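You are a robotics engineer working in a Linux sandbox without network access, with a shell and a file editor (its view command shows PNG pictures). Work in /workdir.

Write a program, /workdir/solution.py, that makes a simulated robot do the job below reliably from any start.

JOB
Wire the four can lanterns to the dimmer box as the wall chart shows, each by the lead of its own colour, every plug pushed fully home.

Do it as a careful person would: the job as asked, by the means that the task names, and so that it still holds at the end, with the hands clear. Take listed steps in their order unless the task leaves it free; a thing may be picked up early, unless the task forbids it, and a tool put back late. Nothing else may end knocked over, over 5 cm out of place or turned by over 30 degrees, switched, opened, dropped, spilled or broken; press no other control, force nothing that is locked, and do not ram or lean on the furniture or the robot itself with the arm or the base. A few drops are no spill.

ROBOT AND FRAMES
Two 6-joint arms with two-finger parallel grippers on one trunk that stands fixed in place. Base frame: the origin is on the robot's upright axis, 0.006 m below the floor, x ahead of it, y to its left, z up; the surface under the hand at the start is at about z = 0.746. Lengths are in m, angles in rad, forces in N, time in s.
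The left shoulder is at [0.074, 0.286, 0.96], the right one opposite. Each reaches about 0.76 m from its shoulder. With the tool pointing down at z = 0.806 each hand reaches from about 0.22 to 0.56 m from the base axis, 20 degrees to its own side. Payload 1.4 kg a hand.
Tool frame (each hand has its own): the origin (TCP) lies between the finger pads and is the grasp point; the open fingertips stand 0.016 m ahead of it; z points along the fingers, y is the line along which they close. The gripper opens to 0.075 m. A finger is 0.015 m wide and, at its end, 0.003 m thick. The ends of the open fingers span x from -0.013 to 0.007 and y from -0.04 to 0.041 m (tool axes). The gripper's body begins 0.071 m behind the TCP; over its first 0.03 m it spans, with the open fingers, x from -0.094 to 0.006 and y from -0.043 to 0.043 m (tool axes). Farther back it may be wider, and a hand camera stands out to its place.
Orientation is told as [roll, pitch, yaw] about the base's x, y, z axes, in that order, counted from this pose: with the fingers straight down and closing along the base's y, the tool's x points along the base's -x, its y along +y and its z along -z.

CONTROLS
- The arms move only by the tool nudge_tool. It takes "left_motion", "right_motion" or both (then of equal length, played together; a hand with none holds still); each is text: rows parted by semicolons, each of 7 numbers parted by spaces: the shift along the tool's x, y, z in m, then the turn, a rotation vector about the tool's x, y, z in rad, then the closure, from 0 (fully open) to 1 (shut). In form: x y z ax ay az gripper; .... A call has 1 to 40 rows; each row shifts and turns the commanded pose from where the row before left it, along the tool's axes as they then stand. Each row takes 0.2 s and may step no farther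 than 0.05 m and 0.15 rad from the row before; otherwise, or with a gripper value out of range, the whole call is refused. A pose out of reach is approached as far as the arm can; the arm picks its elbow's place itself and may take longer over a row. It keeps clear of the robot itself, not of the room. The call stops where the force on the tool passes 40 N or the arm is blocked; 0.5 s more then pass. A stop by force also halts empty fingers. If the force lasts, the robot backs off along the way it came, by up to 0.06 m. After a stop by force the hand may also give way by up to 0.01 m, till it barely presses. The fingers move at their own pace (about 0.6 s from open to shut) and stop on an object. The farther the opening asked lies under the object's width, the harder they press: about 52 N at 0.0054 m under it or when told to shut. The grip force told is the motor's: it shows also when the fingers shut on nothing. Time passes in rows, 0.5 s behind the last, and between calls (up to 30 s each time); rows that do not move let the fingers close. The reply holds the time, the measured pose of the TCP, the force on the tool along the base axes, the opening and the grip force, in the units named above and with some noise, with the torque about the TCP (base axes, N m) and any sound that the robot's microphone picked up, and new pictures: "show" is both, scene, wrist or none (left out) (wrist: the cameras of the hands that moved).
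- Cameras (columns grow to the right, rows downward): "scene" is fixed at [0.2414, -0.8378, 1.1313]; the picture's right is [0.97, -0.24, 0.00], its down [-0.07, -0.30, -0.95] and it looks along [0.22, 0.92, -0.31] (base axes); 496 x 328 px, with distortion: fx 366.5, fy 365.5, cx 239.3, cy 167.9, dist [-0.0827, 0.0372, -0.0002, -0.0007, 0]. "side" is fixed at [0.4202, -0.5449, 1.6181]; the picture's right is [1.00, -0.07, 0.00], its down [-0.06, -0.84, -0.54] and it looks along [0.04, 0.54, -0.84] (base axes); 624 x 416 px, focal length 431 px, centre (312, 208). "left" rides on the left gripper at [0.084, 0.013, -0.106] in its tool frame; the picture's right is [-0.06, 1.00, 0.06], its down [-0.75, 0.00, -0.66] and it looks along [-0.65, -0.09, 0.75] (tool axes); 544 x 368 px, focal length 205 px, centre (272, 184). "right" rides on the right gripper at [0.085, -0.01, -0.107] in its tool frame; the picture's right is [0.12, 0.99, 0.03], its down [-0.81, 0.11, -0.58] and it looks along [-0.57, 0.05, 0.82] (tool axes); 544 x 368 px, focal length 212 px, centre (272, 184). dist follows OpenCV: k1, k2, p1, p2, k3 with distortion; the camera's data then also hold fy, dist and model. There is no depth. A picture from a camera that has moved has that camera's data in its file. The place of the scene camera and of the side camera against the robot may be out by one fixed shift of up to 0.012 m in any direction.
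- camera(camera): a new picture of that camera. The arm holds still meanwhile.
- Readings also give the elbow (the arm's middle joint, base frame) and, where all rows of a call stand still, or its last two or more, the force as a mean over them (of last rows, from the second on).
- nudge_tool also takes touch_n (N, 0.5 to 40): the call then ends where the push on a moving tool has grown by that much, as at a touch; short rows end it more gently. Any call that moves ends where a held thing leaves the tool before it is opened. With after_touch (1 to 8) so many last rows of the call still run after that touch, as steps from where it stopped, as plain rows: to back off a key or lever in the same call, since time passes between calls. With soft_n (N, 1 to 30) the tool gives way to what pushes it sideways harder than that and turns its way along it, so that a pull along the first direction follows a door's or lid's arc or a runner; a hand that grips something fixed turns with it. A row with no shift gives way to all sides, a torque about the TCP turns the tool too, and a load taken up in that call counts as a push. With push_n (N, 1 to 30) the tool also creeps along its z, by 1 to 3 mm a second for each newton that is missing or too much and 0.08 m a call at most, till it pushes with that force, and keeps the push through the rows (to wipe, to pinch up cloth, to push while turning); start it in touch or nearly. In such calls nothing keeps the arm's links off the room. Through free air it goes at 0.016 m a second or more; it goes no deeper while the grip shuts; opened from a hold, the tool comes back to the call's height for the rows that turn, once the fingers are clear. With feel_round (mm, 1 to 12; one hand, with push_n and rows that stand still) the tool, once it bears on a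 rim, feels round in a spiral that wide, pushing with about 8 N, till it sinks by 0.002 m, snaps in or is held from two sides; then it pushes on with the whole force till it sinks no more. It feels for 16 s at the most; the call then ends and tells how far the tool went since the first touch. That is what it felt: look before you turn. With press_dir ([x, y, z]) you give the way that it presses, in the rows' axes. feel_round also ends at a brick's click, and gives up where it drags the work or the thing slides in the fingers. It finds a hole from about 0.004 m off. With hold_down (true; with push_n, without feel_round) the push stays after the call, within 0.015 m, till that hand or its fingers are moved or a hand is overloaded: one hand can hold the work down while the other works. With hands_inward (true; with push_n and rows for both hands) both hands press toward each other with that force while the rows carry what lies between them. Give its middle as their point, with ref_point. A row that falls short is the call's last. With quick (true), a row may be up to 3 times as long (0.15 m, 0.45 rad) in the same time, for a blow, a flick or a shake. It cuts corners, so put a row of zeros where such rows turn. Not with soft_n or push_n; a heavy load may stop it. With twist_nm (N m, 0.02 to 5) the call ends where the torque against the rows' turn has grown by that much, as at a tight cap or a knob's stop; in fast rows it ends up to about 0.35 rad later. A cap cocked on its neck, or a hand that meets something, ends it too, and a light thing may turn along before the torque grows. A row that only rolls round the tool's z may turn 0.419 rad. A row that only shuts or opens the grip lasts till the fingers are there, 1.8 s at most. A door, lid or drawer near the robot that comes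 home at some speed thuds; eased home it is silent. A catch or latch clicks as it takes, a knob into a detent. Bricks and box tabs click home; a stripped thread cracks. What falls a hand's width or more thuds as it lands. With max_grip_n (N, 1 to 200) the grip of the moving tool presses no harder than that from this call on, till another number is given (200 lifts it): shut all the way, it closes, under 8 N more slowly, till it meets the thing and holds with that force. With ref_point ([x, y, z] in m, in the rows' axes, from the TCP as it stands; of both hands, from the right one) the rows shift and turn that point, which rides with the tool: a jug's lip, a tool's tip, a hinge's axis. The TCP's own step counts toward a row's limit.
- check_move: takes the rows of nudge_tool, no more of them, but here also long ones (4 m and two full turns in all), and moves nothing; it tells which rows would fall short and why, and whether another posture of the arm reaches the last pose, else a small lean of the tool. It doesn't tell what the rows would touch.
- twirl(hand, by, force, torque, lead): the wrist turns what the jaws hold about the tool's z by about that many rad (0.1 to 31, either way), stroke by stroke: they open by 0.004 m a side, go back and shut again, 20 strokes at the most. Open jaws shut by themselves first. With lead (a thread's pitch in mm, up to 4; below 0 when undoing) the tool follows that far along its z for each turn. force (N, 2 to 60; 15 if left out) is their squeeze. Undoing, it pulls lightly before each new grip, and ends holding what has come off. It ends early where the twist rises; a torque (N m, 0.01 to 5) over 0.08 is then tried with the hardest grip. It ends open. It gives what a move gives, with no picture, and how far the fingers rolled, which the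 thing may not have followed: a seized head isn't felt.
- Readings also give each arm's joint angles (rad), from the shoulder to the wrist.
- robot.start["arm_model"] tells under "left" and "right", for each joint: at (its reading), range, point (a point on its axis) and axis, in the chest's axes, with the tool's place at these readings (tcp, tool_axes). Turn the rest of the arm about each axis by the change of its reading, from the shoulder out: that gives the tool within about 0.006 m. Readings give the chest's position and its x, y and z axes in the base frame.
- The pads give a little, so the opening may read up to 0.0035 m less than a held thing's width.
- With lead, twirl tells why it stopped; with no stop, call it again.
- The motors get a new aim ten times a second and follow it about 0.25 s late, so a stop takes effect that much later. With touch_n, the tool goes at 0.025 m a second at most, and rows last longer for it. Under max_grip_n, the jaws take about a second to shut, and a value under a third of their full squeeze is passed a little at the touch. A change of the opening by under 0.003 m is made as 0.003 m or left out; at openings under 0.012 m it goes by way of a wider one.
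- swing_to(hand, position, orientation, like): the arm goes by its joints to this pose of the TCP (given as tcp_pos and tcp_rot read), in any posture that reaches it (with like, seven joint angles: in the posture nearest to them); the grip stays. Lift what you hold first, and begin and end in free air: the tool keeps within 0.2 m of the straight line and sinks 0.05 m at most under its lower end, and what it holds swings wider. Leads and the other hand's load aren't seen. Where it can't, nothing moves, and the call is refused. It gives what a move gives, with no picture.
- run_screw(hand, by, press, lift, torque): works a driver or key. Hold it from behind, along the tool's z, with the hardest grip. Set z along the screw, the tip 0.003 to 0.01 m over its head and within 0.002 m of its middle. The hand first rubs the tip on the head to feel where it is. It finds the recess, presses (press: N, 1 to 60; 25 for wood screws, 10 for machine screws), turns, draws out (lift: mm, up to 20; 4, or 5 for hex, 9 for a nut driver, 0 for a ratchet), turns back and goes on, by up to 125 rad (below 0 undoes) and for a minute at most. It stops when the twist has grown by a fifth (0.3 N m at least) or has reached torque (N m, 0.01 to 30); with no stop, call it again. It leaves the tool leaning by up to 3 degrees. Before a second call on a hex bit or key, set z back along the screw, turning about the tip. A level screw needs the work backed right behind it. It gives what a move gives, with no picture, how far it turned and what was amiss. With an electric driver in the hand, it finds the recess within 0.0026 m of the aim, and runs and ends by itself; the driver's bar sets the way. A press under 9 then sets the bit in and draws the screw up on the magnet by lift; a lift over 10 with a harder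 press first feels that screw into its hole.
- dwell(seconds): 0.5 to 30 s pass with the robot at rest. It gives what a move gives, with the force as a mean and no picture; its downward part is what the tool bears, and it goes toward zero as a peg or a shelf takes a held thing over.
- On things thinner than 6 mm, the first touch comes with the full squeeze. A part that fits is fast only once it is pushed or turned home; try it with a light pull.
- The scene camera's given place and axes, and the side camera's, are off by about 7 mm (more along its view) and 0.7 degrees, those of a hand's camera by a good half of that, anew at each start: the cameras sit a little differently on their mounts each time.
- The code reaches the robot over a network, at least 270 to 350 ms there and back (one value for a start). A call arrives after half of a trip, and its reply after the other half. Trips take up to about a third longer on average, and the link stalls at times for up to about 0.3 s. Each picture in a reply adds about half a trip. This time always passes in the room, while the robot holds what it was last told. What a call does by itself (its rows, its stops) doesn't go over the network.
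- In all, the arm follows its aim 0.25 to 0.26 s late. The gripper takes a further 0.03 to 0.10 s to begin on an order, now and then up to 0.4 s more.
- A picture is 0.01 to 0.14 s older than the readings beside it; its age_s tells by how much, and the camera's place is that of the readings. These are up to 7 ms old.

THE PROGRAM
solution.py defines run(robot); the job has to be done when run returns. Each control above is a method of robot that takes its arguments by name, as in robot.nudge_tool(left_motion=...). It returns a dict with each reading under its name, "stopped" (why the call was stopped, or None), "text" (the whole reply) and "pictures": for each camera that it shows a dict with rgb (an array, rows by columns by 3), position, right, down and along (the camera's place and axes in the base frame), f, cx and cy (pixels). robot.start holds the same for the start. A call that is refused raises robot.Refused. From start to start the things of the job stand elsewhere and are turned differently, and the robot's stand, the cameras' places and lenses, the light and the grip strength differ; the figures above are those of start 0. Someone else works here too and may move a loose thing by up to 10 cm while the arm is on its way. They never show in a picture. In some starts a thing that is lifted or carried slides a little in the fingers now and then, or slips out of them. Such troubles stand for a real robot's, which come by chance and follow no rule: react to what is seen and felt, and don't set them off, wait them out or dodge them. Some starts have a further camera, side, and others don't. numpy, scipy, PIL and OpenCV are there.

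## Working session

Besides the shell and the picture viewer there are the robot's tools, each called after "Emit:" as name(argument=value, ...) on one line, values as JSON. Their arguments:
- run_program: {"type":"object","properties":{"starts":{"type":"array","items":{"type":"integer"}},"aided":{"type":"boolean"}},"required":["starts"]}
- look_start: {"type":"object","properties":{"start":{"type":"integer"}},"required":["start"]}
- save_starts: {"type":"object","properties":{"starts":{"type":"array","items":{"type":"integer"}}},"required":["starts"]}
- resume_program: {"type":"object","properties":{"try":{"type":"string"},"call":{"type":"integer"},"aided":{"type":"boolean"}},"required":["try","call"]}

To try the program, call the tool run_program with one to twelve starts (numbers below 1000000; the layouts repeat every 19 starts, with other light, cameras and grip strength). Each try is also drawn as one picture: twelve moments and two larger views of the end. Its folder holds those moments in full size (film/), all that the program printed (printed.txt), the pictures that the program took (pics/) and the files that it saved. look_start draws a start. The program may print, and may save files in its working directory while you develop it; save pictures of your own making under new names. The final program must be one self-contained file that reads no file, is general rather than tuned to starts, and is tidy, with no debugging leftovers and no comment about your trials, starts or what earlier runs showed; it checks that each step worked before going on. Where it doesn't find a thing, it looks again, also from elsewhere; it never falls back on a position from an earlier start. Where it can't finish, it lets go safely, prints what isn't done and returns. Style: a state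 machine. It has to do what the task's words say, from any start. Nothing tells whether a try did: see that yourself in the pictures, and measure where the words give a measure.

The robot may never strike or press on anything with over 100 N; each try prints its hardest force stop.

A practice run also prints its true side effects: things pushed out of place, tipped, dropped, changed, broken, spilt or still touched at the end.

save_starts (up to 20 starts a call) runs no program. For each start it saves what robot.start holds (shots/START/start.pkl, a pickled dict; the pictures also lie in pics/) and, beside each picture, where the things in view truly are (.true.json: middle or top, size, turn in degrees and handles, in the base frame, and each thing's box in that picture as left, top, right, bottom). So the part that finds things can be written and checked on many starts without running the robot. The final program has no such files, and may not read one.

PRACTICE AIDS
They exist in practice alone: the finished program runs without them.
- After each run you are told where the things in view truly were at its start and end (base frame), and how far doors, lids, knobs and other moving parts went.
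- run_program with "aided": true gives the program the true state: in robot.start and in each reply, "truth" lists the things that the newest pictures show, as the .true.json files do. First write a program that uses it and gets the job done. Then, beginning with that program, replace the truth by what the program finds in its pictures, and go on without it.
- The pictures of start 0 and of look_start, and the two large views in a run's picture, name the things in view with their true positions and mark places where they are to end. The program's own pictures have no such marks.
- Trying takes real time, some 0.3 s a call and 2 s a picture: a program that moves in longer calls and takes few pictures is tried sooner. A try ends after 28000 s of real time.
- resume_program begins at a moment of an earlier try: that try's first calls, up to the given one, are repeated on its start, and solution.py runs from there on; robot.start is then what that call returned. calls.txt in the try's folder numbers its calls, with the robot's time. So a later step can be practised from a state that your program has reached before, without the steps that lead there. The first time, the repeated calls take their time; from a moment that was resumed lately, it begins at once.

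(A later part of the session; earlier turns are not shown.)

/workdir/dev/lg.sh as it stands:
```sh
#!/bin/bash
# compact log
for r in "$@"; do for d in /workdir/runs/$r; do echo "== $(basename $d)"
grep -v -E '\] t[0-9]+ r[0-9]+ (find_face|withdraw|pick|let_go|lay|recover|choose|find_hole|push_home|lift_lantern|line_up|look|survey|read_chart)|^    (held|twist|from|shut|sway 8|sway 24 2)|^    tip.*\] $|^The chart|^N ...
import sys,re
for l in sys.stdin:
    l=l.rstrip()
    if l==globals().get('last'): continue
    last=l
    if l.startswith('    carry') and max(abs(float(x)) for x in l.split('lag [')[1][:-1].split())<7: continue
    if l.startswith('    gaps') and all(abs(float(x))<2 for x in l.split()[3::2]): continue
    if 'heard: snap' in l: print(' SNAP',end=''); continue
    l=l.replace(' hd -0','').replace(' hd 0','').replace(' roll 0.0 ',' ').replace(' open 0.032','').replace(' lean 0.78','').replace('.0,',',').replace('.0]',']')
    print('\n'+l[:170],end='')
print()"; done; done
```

Emit:
run_program(starts=[1150,1151,1152,1153,1154,1155,1156,1157,1158,1334,1335,1336], aided=true)

```text
start 1150: the program ran to its end; ended at 1504 s after 585 calls; force stops 0; side effects: none; picture: runs/072_start1150/film.png
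truly, at the start (base frame, m): green lead middle [0.382, 0.155, 0.738]; green plug middle [0.484, 0.36, 0.741], turned 91.0 degrees; green plug middle [0.315, -0.054, 0.741], turned -82.0 degrees; red lead middle [0.366, 0.067, 0.74]; red plug middle [0.398, 0.277, 0.742], turned -55.0 degrees; red plug middle [0.36, -0.155, 0.741], turned -1.0 degrees; blue lead middle [0.465, 0.063, 0.74]; blue plug middle [0.496, 0.283, 0.741], turned -91.0 degrees; blue plug middle [0.465, -0.148, 0.741], turned -35.0 degrees; yellow lead middle [0.424, -0.079, 0.739]; yellow plug middle [0.444, 0.144, 0.741], turned -117.0 degrees; yellow plug middle [0.404, -0.299, 0.741], turned -61.0 degrees; yellow can lantern middle [0.571, 0.164, 0.821], turned -102.0 degrees; dimmer box middle [0.552, 0.002, 0.775], turned -94.0 degrees; blue can lantern middle [0.602, -0.245, 0.821], turned -47.0 degrees; red can lantern middle [0.64, 0.27, 0.821], turned -24.0 degrees
truly, at the end (base frame, m): green lead middle [0.47, -0.04, 0.761]; green plug middle [0.494, 0.063, 0.774], turned -47.0 degrees; green plug middle [0.652, -0.083, 0.774], turned -79.0 degrees; red lead middle [0.428, 0.148, 0.749]; red plug middle [0.558, 0.278, 0.775], turned -53.0 degrees; red plug middle [0.491, 0.026, 0.774], turned 154.0 degrees; blue lead middle [0.475, -0.164, 0.75]; blue plug middle [0.488, -0.011, 0.774], turned 34.0 degrees; blue plug middle [0.577, -0.305, 0.774], turned 169.0 degrees; yellow lead middle [0.428, 0.036, 0.749]; yellow plug middle [0.516, 0.177, 0.775], turned -31.0 degrees; yellow plug middle [0.485, -0.05, 0.775], turned 85.0 degrees; red can lantern middle [0.603, 0.314, 0.821], turned -52.0 degrees; blue can lantern middle [0.62, -0.268, 0.821], turned -49.0 degrees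; yellow can lantern middle [0.571, 0.165, 0.821], turned -102.0 degrees
seated 8 errands 11 setbacks 0

start 1151: the program ran to its end; ended at 1342 s after 553 calls; force stops 0; side effects: none; picture: runs/072_start1151/film.png
truly, at the start (base frame, m): green lead middle [0.288, 0.159, 0.748]; green plug middle [0.405, 0.346, 0.751], turned -137.0 degrees; green plug middle [0.22, -0.054, 0.751], turned -100.0 degrees; red lead middle [0.313, -0.053, 0.748]; red plug middle [0.359, 0.173, 0.751], turned -40.0 degrees; red plug middle [0.268, -0.279, 0.751], turned -55.0 degrees; blue lead middle [0.398, 0.051, 0.748]; blue plug middle [0.448, 0.271, 0.751], turned -100.0 degrees; blue plug middle [0.388, -0.155, 0.751], turned -102.0 degrees; yellow lead middle [0.43, -0.126, 0.748]; yellow plug middle [0.435, 0.104, 0.751], turned -112.0 degrees; yellow plug middle [0.425, -0.356, 0.751], turned -105.0 degrees; dimmer box middle [0.517, 0.018, 0.784], turned -96.0 degrees; red can lantern middle [0.504, 0.323, 0.83], turned -117.0 degrees; green can lantern middle [0.503, -0.148, 0.83], turned -99.0 degrees; yellow can lantern middle [0.595, 0.229, 0.83], turned -126.0 degrees
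truly, at the end (base frame, m): green lead middle [0.358, -0.018, 0.762]; green plug middle [0.461, 0.08, 0.784], turned -42.0 degrees; green plug middle [0.472, -0.143, 0.784], turned 150.0 degrees; red lead middle [0.37, 0.208, 0.76]; red plug middle [0.453, 0.347, 0.784], turned -39.0 degrees; red plug middle [0.457, 0.044, 0.784], turned 143.0 degrees; blue lead middle [0.393, -0.167, 0.76]; blue plug middle [0.452, 0.006, 0.784], turned -13.0 degrees; blue plug middle [0.461, -0.317, 0.784], turned 134.0 degrees; yellow lead middle [0.415, 0.09, 0.758]; yellow plug middle [0.534, 0.212, 0.784], turned -56.0 degrees; yellow plug middle [0.449, -0.03, 0.784], turned 68.0 degrees; red can lantern middle [0.504, 0.323, 0.83], turned -116.0 degrees; blue can lantern middle [0.501, -0.279, 0.83], turned -46.0 degrees; yellow can lantern middle [0.589, 0.201, 0.83], turned -101.0 degrees; green can lantern middle [0.527, -0.152, 0.83], turned -99.0 degrees
seated 8 errands 11 setbacks 0

start 1152: the program ran to its end; ended at 1986 s after 779 calls; force stops 0; side effects: none; picture: runs/072_start1152/film.png
truly, at the start (base frame, m): green lead middle [0.221, -0.106, 0.744]; green plug middle [0.24, 0.112, 0.747], turned -99.0 degrees; green plug middle [0.23, -0.319, 0.747], turned -72.0 degrees; red lead middle [0.27, -0.166, 0.744]; red plug middle [0.304, 0.051, 0.747], turned -72.0 degrees; red plug middle [0.342, -0.373, 0.747], turned -70.0 degrees; blue lead middle [0.393, 0.09, 0.744]; blue plug middle [0.364, 0.299, 0.747], turned -67.0 degrees; blue plug middle [0.354, -0.112, 0.747], turned -75.0 degrees; yellow lead middle [0.417, -0.011, 0.745]; yellow plug middle [0.417, 0.206, 0.748], turned -111.0 degrees; yellow plug middle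 [0.395, -0.223, 0.747], turned -151.0 degrees; green can lantern middle [0.508, -0.263, 0.827], turned -78.0 degrees; yellow can lantern middle [0.497, 0.096, 0.827], turned -79.0 degrees; dimmer box middle [0.558, -0.101, 0.781], turned -51.0 degrees; blue can lantern middle [0.672, -0.299, 0.827], turned -85.0 degrees
truly, at the end (base frame, m): green lead middle [0.321, -0.253, 0.755]; green plug middle [0.473, -0.095, 0.78], turned -18.0 degrees; green plug middle [0.233, -0.369, 0.78], turned 154.0 degrees; red lead middle [0.45, 0.012, 0.778]; red plug middle [0.587, 0.134, 0.78], turned -97.0 degrees; red plug middle [0.495, -0.124, 0.781], turned 161.0 degrees; blue lead middle [0.495, -0.267, 0.767]; blue plug middle [0.519, -0.154, 0.78], turned -52.0 degrees; blue plug middle [0.614, -0.303, 0.781], turned 169.0 degrees; yellow lead middle [0.455, -0.136, 0.763]; yellow plug middle [0.443, 0.043, 0.78], turned 32.0 degrees; yellow plug middle [0.543, -0.184, 0.78], turned 161.0 degrees; green can lantern middle [0.29, -0.365, 0.827], turned -86.0 degrees; blue can lantern middle [0.671, -0.299, 0.827], turned -86.0 degrees
seated 8 errands 16 setbacks 2

start 1153: the program ran to its end; ended at 1769 s after 626 calls; force stops 0; side effects: none; picture: runs/072_start1153/film.png
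truly, at the start (base frame, m): green lead middle [0.335, 0.11, 0.746]; green plug middle [0.367, 0.317, 0.748], turned -12.0 degrees; green plug middle [0.31, -0.085, 0.748], turned -101.0 degrees; red lead middle [0.379, -0.015, 0.745]; red plug middle [0.309, 0.186, 0.748], turned -33.0 degrees; red plug middle [0.328, -0.225, 0.748], turned -99.0 degrees; blue lead middle [0.396, -0.034, 0.746]; blue plug middle [0.404, 0.187, 0.748], turned -143.0 degrees; blue plug middle [0.433, -0.246, 0.748], turned -51.0 degrees; yellow lead middle [0.399, -0.135, 0.744]; yellow plug middle [0.436, 0.092, 0.748], turned -142.0 degrees; yellow plug middle [0.363, -0.363, 0.748], turned -105.0 degrees; green can lantern middle [0.51, -0.187, 0.829], turned -116.0 degrees; yellow can lantern middle [0.555, 0.117, 0.829], turned -89.0 degrees; red can lantern middle [0.509, 0.296, 0.829], turned -33.0 degrees; blue can lantern middle [0.528, -0.387, 0.829], turned -121.0 degrees
truly, at the end (base frame, m): green lead middle [0.431, -0.012, 0.764]; green plug middle [0.588, 0.016, 0.782], turned 66.0 degrees; green plug middle [0.459, -0.161, 0.781], turned 107.0 degrees; red lead middle [0.522, 0.055, 0.778]; red plug middle [0.411, 0.053, 0.749], turned 178.0 degrees; red plug middle [0.575, -0.019, 0.782], turned -19.0 degrees; blue lead middle [0.439, -0.173, 0.757]; blue plug middle [0.563, -0.055, 0.782], turned -43.0 degrees; blue plug middle [0.479, -0.358, 0.782], turned 80.0 degrees; yellow lead middle [0.44, -0.031, 0.758]; yellow plug middle [0.499, 0.115, 0.782], turned -44.0 degrees; yellow plug middle [0.55, -0.091, 0.782], turned 115.0 degrees; blue can lantern middle [0.528, -0.387, 0.829], turned -121.0 degrees; red can lantern middle [0.509, 0.296, 0.829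], turned -33.0 degrees; green can lantern middle [0.51, -0.187, 0.829], turned -117.0 degrees; yellow can lantern middle [0.556, 0.116, 0.829], turned -89.0 degrees
seated 7 errands 8 setbacks 1

start 1154: the program ran to its end; ended at 1241 s after 509 calls; force stops 0; side effects: none; picture: runs/072_start1154/film.png
truly, at the start (base frame, m): green lead middle [0.239, -0.019, 0.744]; green plug middle [0.257, 0.198, 0.748], turned -139.0 degrees; green plug middle [0.288, -0.228, 0.748], turned -46.0 degrees; red lead middle [0.377, -0.225, 0.744]; red plug middle [0.423, -0.001, 0.748], turned -98.0 degrees; red plug middle [0.311, -0.441, 0.748], turned -74.0 degrees; blue lead middle [0.371, -0.035, 0.744]; blue plug middle [0.321, 0.174, 0.748], turned -101.0 degrees; blue plug middle [0.34, -0.247, 0.748], turned -136.0 degrees; yellow lead middle [0.407, -0.13, 0.744]; yellow plug middle [0.419, 0.1, 0.748], turned -77.0 degrees; yellow plug middle [0.396, -0.36, 0.748], turned 108.0 degrees; red can lantern middle [0.474, 0.215, 0.828], turned -74.0 degrees; dimmer box middle [0.543, -0.083, 0.781], turned -48.0 degrees; yellow can lantern middle [0.551, 0.1, 0.828], turned -98.0 degrees; green can lantern middle [0.552, -0.281, 0.828], turned -120.0 degrees
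truly, at the end (base frame, m): green lead middle [0.389, -0.15, 0.761]; green plug middle [0.458, -0.083, 0.781], turned 19.0 degrees; green plug middle [0.503, -0.252, 0.781], turned 121.0 degrees; red lead middle [0.395, 0.0, 0.766]; red plug middle [0.419, 0.198, 0.781], turned 101.0 degrees; red plug middle [0.483, -0.111, 0.781], turned 168.0 degrees; blue lead middle [0.419, -0.226, 0.762]; blue plug middle [0.508, -0.139, 0.781], turned 133.0 degrees; blue plug middle [0.484, -0.389, 0.781], turned 127.0 degrees; yellow lead middle [0.444, -0.065, 0.763]; yellow plug middle [0.494, 0.107, 0.781], turned 81.0 degrees; yellow plug middle [0.534, -0.167, 0.781], turned 131.0 degrees; blue can lantern middle [0.539, -0.405, 0.828], turned -106.0 degrees; red can lantern middle [0.474, 0.215, 0.828], turned -73.0 degrees; green can lantern middle [0.552, -0.281, 0.828], turned -120.0 degrees
seated 8 errands 9 setbacks 0

start 1155: the program ran to its end; ended at 1340 s after 534 calls; force stops 0; side effects: none; picture: runs/072_start1155/film.png
truly, at the start (base frame, m): green lead middle [0.23, 0.078, 0.733]; green plug middle [0.217, 0.263, 0.736], turned 19.0 degrees; green plug middle [0.248, -0.118, 0.736], turned -106.0 degrees; red lead middle [0.311, -0.035, 0.734]; red plug middle [0.311, 0.193, 0.736], turned 144.0 degrees; red plug middle [0.324, -0.258, 0.736], turned 136.0 degrees; blue lead middle [0.341, -0.033, 0.735]; blue plug middle [0.397, 0.173, 0.736], turned -97.0 degrees; blue plug middle [0.254, -0.214, 0.737], turned -166.0 degrees; yellow lead middle [0.367, -0.043, 0.733]; yellow plug middle [0.426, 0.15, 0.736], turned -77.0 degrees; yellow plug middle [0.418, -0.259, 0.736], turned -62.0 degrees; blue can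 lantern middle [0.43, -0.351, 0.813], turned -90.0 degrees; green can lantern middle [0.52, -0.23, 0.813], turned -99.0 degrees; yellow can lantern middle [0.552, 0.093, 0.813], turned -111.0 degrees; dimmer box middle [0.497, -0.057, 0.768], turned -99.0 degrees
truly, at the end (base frame, m): green lead middle [0.348, -0.102, 0.746]; green plug middle [0.445, 0.005, 0.768], turned -55.0 degrees; green plug middle [0.466, -0.223, 0.768], turned 84.0 degrees; red lead middle [0.371, 0.091, 0.748]; red plug middle [0.48, 0.242, 0.768], turned 92.0 degrees; red plug middle [0.44, -0.031, 0.768], turned -168.0 degrees; blue lead middle [0.329, -0.207, 0.745]; blue plug middle [0.434, -0.067, 0.768], turned -31.0 degrees; blue plug middle [0.404, -0.364, 0.768], turned -95.0 degrees; yellow lead middle [0.362, 0.035, 0.744]; yellow plug middle [0.501, 0.112, 0.768], turned -23.0 degrees; yellow plug middle [0.429, -0.102, 0.768], turned 146.0 degrees; blue can lantern middle [0.458, -0.366, 0.813], turned -92.0 degrees; green can lantern middle [0.52, -0.23, 0.813], turned -98.0 degrees; red can lantern middle [0.535, 0.247, 0.813], turned -85.0 degrees
seated 8 errands 10 setbacks 0

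start 1156: the program ran to its end; ended at 1596 s after 643 calls; force stops 0; side effects: none; picture: runs/072_start1156/film.png
truly, at the start (base frame, m): green lead middle [0.301, 0.067, 0.747]; green plug middle [0.27, 0.281, 0.751], turned -40.0 degrees; green plug middle [0.286, -0.139, 0.751], turned -151.0 degrees; red lead middle [0.386, -0.017, 0.747]; red plug middle [0.388, 0.208, 0.751], turned -63.0 degrees; red plug middle [0.3, -0.211, 0.751], turned -89.0 degrees; blue lead middle [0.428, 0.121, 0.749]; blue plug middle [0.439, 0.33, 0.751], turned -17.0 degrees; blue plug middle [0.457, -0.085, 0.752], turned -68.0 degrees; yellow lead middle [0.433, -0.034, 0.749]; yellow plug middle [0.44, 0.148, 0.751], turned 137.0 degrees; yellow plug middle [0.433, -0.209, 0.751], turned -65.0 degrees; green can lantern middle [0.515, -0.117, 0.832], turned -94.0 degrees; yellow can lantern middle [0.534, 0.203, 0.832], turned -95.0 degrees; dimmer box middle [0.58, 0.042, 0.785], turned -62.0 degrees; red can lantern middle [0.566, 0.367, 0.832], turned -99.0 degrees
truly, at the end (base frame, m): green lead middle [0.446, 0.013, 0.767]; green plug middle [0.497, 0.061, 0.785], turned -35.0 degrees; green plug middle [0.477, -0.146, 0.785], turned 85.0 degrees; red lead middle [0.458, 0.187, 0.767]; red plug middle [0.509, 0.376, 0.784], turned -98.0 degrees; red plug middle [0.514, 0.028, 0.785], turned -76.0 degrees; blue lead middle [0.516, -0.166, 0.757]; blue plug middle [0.533, -0.005, 0.784], turned -13.0 degrees; blue plug middle [0.654, -0.215, 0.785], turned 149.0 degrees; yellow lead middle [0.455, 0.065, 0.771]; yellow plug middle [0.477, 0.209, 0.785], turned -95.0 degrees; yellow plug middle [0.551, -0.039, 0.785], turned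 119.0 degrees; red can lantern middle [0.566, 0.367, 0.832], turned -99.0 degrees; yellow can lantern middle [0.534, 0.203, 0.832], turned -95.0 degrees; green can lantern middle [0.534, -0.152, 0.832], turned -95.0 degrees
seated 8 errands 12 setbacks 1

start 1157: the program ran to its end; ended at 1241 s after 496 calls; force stops 0; side effects: none; picture: runs/072_start1157/film.png
truly, at the start (base frame, m): green lead middle [0.23, -0.043, 0.743]; green plug middle [0.294, 0.13, 0.746], turned -86.0 degrees; green plug middle [0.309, -0.226, 0.746], turned -108.0 degrees; red lead middle [0.371, -0.186, 0.743]; red plug middle [0.392, 0.042, 0.746], turned -68.0 degrees; red plug middle [0.4, -0.393, 0.746], turned -93.0 degrees; blue lead middle [0.362, -0.056, 0.743]; blue plug middle [0.312, 0.16, 0.746], turned -127.0 degrees; blue plug middle [0.326, -0.275, 0.746], turned -79.0 degrees; yellow lead middle [0.421, -0.189, 0.743]; yellow plug middle [0.449, 0.032, 0.746], turned -58.0 degrees; yellow plug middle [0.465, -0.409, 0.746], turned 11.0 degrees; green can lantern middle [0.524, -0.225, 0.821], turned -148.0 degrees; blue can lantern middle [0.609, -0.365, 0.821], turned -140.0 degrees; yellow can lantern middle [0.553, 0.084, 0.821], turned -85.0 degrees; dimmer box middle [0.576, -0.082, 0.778], turned -57.0 degrees
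truly, at the end (base frame, m): green lead middle [0.436, -0.123, 0.76]; green plug middle [0.497, -0.07, 0.778], turned -18.0 degrees; green plug middle [0.544, -0.233, 0.778], turned 95.0 degrees; red lead middle [0.467, 0.035, 0.767]; red plug middle [0.555, 0.209, 0.778], turned -116.0 degrees; red plug middle [0.516, -0.1, 0.777], turned -169.0 degrees; blue lead middle [0.483, -0.17, 0.769]; blue plug middle [0.536, -0.129, 0.778], turned 128.0 degrees; blue plug middle [0.573, -0.325, 0.778], turned 38.0 degrees; yellow lead middle [0.437, -0.076, 0.755]; yellow plug middle [0.5, 0.079, 0.777], turned -26.0 degrees; yellow plug middle [0.555, -0.159, 0.778], turned 124.0 degrees; blue can lantern middle [0.608, -0.366, 0.821], turned -139.0 degrees; green can lantern middle [0.597, -0.241, 0.821], turned -98.0 degrees; red can lantern middle [0.608, 0.203, 0.821], turned -97.0 degrees
seated 8 errands 9 setbacks 0

start 1158: the program ran to its end; ended at 2125 s after 836 calls; force stops 0; side effects: none; picture: runs/072_start1158/film.png
truly, at the start (base frame, m): green lead middle [0.297, -0.048, 0.734]; green plug middle [0.327, 0.172, 0.737], turned -35.0 degrees; green plug middle [0.247, -0.247, 0.737], turned 163.0 degrees; red lead middle [0.311, -0.172, 0.734]; red plug middle [0.397, -0.015, 0.737], turned 154.0 degrees; red plug middle [0.304, -0.391, 0.737], turned -28.0 degrees; blue lead middle [0.401, -0.072, 0.734]; blue plug middle [0.377, 0.119, 0.737], turned -120.0 degrees; blue plug middle [0.396, -0.279, 0.737], turned -26.0 degrees; yellow lead middle [0.48, -0.096, 0.734]; yellow plug middle [0.539, 0.118, 0.737], turned -119.0 degrees; yellow plug middle [0.419, -0.313, 0.737], turned -52.0 degrees; blue can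 lantern middle [0.542, -0.278, 0.812], turned -74.0 degrees; dimmer box middle [0.51, -0.106, 0.77], turned -100.0 degrees; yellow can lantern middle [0.569, 0.04, 0.812], turned -98.0 degrees; green can lantern middle [0.637, -0.151, 0.812], turned -23.0 degrees
truly, at the end (base frame, m): green lead middle [0.432, -0.143, 0.764]; green plug middle [0.541, -0.011, 0.768], turned -110.0 degrees; green plug middle [0.432, -0.349, 0.769], turned 64.0 degrees; red lead middle [0.362, 0.048, 0.746]; red plug middle [0.39, 0.16, 0.768], turned 85.0 degrees; red plug middle [0.517, -0.033, 0.768], turned 130.0 degrees; blue lead middle [0.442, -0.147, 0.746]; blue plug middle [0.491, -0.057, 0.769], turned 102.0 degrees; blue plug middle [0.491, -0.292, 0.768], turned 107.0 degrees; yellow lead middle [0.458, 0.054, 0.746]; yellow plug middle [0.516, 0.047, 0.768], turned -80.0 degrees; yellow plug middle [0.465, -0.08, 0.768], turned 126.0 degrees; green can lantern middle [0.48, -0.373, 0.812], turned -117.0 degrees; blue can lantern middle [0.542, -0.278, 0.812], turned -74.0 degrees; red can lantern middle [0.444, 0.162, 0.812], turned -87.0 degrees
seated 8 errands 17 setbacks 2

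start 1334: the program ran to its end; ended at 1670 s after 663 calls; force stops 0; side effects: none; picture: runs/072_start1334/film.png
truly, at the start (base frame, m): green lead middle [0.356, -0.007, 0.745]; green plug middle [0.336, 0.206, 0.748], turned -68.0 degrees; green plug middle [0.397, -0.213, 0.748], turned -41.0 degrees; red lead middle [0.406, -0.07, 0.745]; red plug middle [0.493, 0.126, 0.748], turned -138.0 degrees; red plug middle [0.319, -0.274, 0.748], turned -87.0 degrees; blue lead middle [0.471, -0.007, 0.744]; blue plug middle [0.442, 0.221, 0.748], turned 169.0 degrees; blue plug middle [0.5, -0.234, 0.748], turned -84.0 degrees; yellow lead middle [0.486, -0.195, 0.744]; yellow plug middle [0.532, 0.029, 0.748], turned 73.0 degrees; yellow plug middle [0.442, -0.421, 0.748], turned 177.0 degrees; dimmer box middle [0.528, -0.107, 0.782], turned -100.0 degrees; green can lantern middle [0.602, -0.301, 0.823], turned -92.0 degrees; blue can lantern middle [0.535, -0.443, 0.823], turned -101.0 degrees; red can lantern middle [0.599, 0.177, 0.823], turned -96.0 degrees
truly, at the end (base frame, m): green lead middle [0.449, -0.189, 0.757]; green plug middle [0.546, -0.056, 0.779], turned 23.0 degrees; green plug middle [0.548, -0.299, 0.779], turned 143.0 degrees; red lead middle [0.469, 0.018, 0.764]; red plug middle [0.547, 0.182, 0.779], turned -85.0 degrees; red plug middle [0.539, -0.091, 0.779], turned 146.0 degrees; blue lead middle [0.426, -0.255, 0.757]; blue plug middle [0.533, -0.126, 0.779], turned -32.0 degrees; blue plug middle [0.481, -0.433, 0.779], turned -142.0 degrees; yellow lead middle [0.474, -0.067, 0.757]; yellow plug middle [0.622, 0.034, 0.779], turned 78.0 degrees; yellow plug middle [0.526, -0.161, 0.779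], turned 104.0 degrees; blue can lantern middle [0.534, -0.443, 0.823], turned -101.0 degrees; green can lantern middle [0.602, -0.301, 0.823], turned -92.0 degrees; red can lantern middle [0.601, 0.177, 0.823], turned -96.0 degrees
seated 8 errands 13 setbacks 1

start 1335: the program ran to its end; ended at 1746 s after 680 calls; force stops 0; side effects: none; picture: runs/072_start1335/film.png
truly, at the start (base frame, m): green lead middle [0.233, -0.012, 0.749]; green plug middle [0.251, 0.195, 0.753], turned -71.0 degrees; green plug middle [0.263, -0.228, 0.753], turned 82.0 degrees; red lead middle [0.336, -0.114, 0.749]; red plug middle [0.292, 0.093, 0.753], turned -71.0 degrees; red plug middle [0.325, -0.324, 0.753], turned -124.0 degrees; blue lead middle [0.465, 0.033, 0.749]; blue plug middle [0.449, 0.262, 0.753], turned 95.0 degrees; blue plug middle [0.48, -0.196, 0.753], turned 89.0 degrees; yellow lead middle [0.402, -0.2, 0.749]; yellow plug middle [0.412, 0.011, 0.753], turned 177.0 degrees; yellow plug middle [0.503, -0.386, 0.753], turned 51.0 degrees; yellow can lantern middle [0.472, 0.16, 0.831], turned -85.0 degrees; dimmer box middle [0.514, -0.042, 0.785], turned -86.0 degrees; blue can lantern middle [0.521, -0.285, 0.829], turned -32.0 degrees; red can lantern middle [0.613, 0.106, 0.829], turned -47.0 degrees
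truly, at the end (base frame, m): green lead middle [0.448, -0.095, 0.766]; green plug middle [0.482, 0.014, 0.784], turned 53.0 degrees; green plug middle [0.615, -0.191, 0.784], turned 180.0 degrees; red lead middle [0.433, 0.107, 0.764]; red plug middle [0.564, 0.242, 0.785], turned -94.0 degrees; red plug middle [0.482, -0.021, 0.784], turned 148.0 degrees; blue lead middle [0.432, -0.227, 0.758]; blue plug middle [0.481, -0.058, 0.784], turned -42.0 degrees; blue plug middle [0.521, -0.353, 0.784], turned -145.0 degrees; yellow lead middle [0.389, 0.05, 0.763]; yellow plug middle [0.475, 0.157, 0.784], turned 90.0 degrees; yellow plug middle [0.481, -0.094, 0.784], turned 147.0 degrees; blue can lantern middle [0.552, -0.307, 0.829], turned -35.0 degrees; yellow can lantern middle [0.53, 0.161, 0.829], turned -86.0 degrees; red can lantern middle [0.618, 0.236, 0.829], turned -96.0 degrees
seated 8 errands 14 setbacks 0

start 1336: the program ran to its end; ended at 1629 s after 634 calls; force stops 0; side effects: none; picture: runs/072_start1336/film.png
truly, at the start (base frame, m): green lead middle [0.29, -0.053, 0.746]; green plug middle [0.339, 0.138, 0.75], turned -106.0 degrees; green plug middle [0.32, -0.241, 0.75], turned -69.0 degrees; red lead middle [0.388, 0.053, 0.746]; red plug middle [0.425, 0.265, 0.75], turned -137.0 degrees; red plug middle [0.355, -0.16, 0.75], turned -45.0 degrees; blue lead middle [0.432, 0.016, 0.746]; blue plug middle [0.495, 0.233, 0.75], turned 115.0 degrees; blue plug middle [0.413, -0.213, 0.75], turned 133.0 degrees; yellow lead middle [0.493, -0.074, 0.746]; yellow plug middle [0.502, 0.155, 0.75], turned -133.0 degrees; yellow plug middle [0.448, -0.28, 0.75], turned -91.0 degrees; green can lantern middle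 [0.565, -0.185, 0.83], turned -44.0 degrees; red can lantern middle [0.546, 0.333, 0.83], turned -103.0 degrees; blue can lantern middle [0.541, -0.346, 0.83], turned -116.0 degrees; dimmer box middle [0.636, 0.012, 0.783], turned -26.0 degrees
truly, at the end (base frame, m): green lead middle [0.48, -0.159, 0.76]; green plug middle [0.556, -0.019, 0.783], turned 21.0 degrees; green plug middle [0.604, -0.242, 0.782], turned 149.0 degrees; red lead middle [0.492, 0.102, 0.778]; red plug middle [0.509, 0.296, 0.783], turned -73.0 degrees; red plug middle [0.59, -0.036, 0.783], turned -156.0 degrees; blue lead middle [0.472, -0.178, 0.76]; blue plug middle [0.623, -0.053, 0.783], turned 13.0 degrees; blue plug middle [0.49, -0.322, 0.783], turned 118.0 degrees; yellow lead middle [0.526, 0.021, 0.756]; yellow plug middle [0.512, 0.186, 0.783], turned 89.0 degrees; yellow plug middle [0.657, -0.07, 0.783], turned 155.0 degrees; blue can lantern middle [0.541, -0.347, 0.83], turned -116.0 degrees; red can lantern middle [0.565, 0.304, 0.83], turned -82.0 degrees; yellow can lantern middle [0.569, 0.187, 0.83], turned -89.0 degrees; green can lantern middle [0.656, -0.265, 0.83], turned -115.0 degrees
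seated 8 errands 11 setbacks 0
```

```bash
cd /workdir && bash dev/lg.sh 072_start1153 | grep -v '^    gaps.*[^f]$' | tail -80
```

```text
== 072_start1153

 => 58 right yellow plug [429  88] 83 -> yL cost 0.88 lean 0.86 SNAP
 => 125 right yellow plug [ 371 -291] -100 -> yB cost 0.43 open 0.034 skew [0.  0.  0.2] SNAP
 => 189 right blue plug [ 427 -261] -70 -> bL cost 1.13 lean 0.86 open 0.034 skew [0.  0.  0.2] SNAP
    update 12 ['box [ 5.3 -5.6] -1'] True
 => 256 right blue plug [385  67] 86 -> bB cost 1.79 open 0.021 SNAP
 => 322 left red plug [ 299 -258] -97 -> rB cost 1.04 SNAP
 => 386 left green plug [304 -86] -30 -> gL cost 3.19 open 0.034 skew [ 0.   0.  -0.2] SNAP
    update 12 ['box [ 113.  -122.5] -10'] False
 => 451 right green plug [360 263] 90 -> gB cost 3.49 lean 0.86 roll 0.25 SNAP
 => 517 left red piece [499  59] -150 -> ([400, 220], -88) cost 4.80 lean 0.35
LAY: something holds the left hand back
    update 12 ['box [ 16.6 -16.1] -5'] False
    update 12 ['box [ 18.2 -16.6] -5'] False
    shallow 6 ['yB -20.6 [-57.1  -1.7]', 'bB -58.8 [-56.5  -9.3]', 'rB -96.4 [-56.3  -5.3]', 'gB -134.5 [-57.    1.7]']
    update 12 ['box [175.7 -14.1] -94'] False
[624] t1766 r2319 finish
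```

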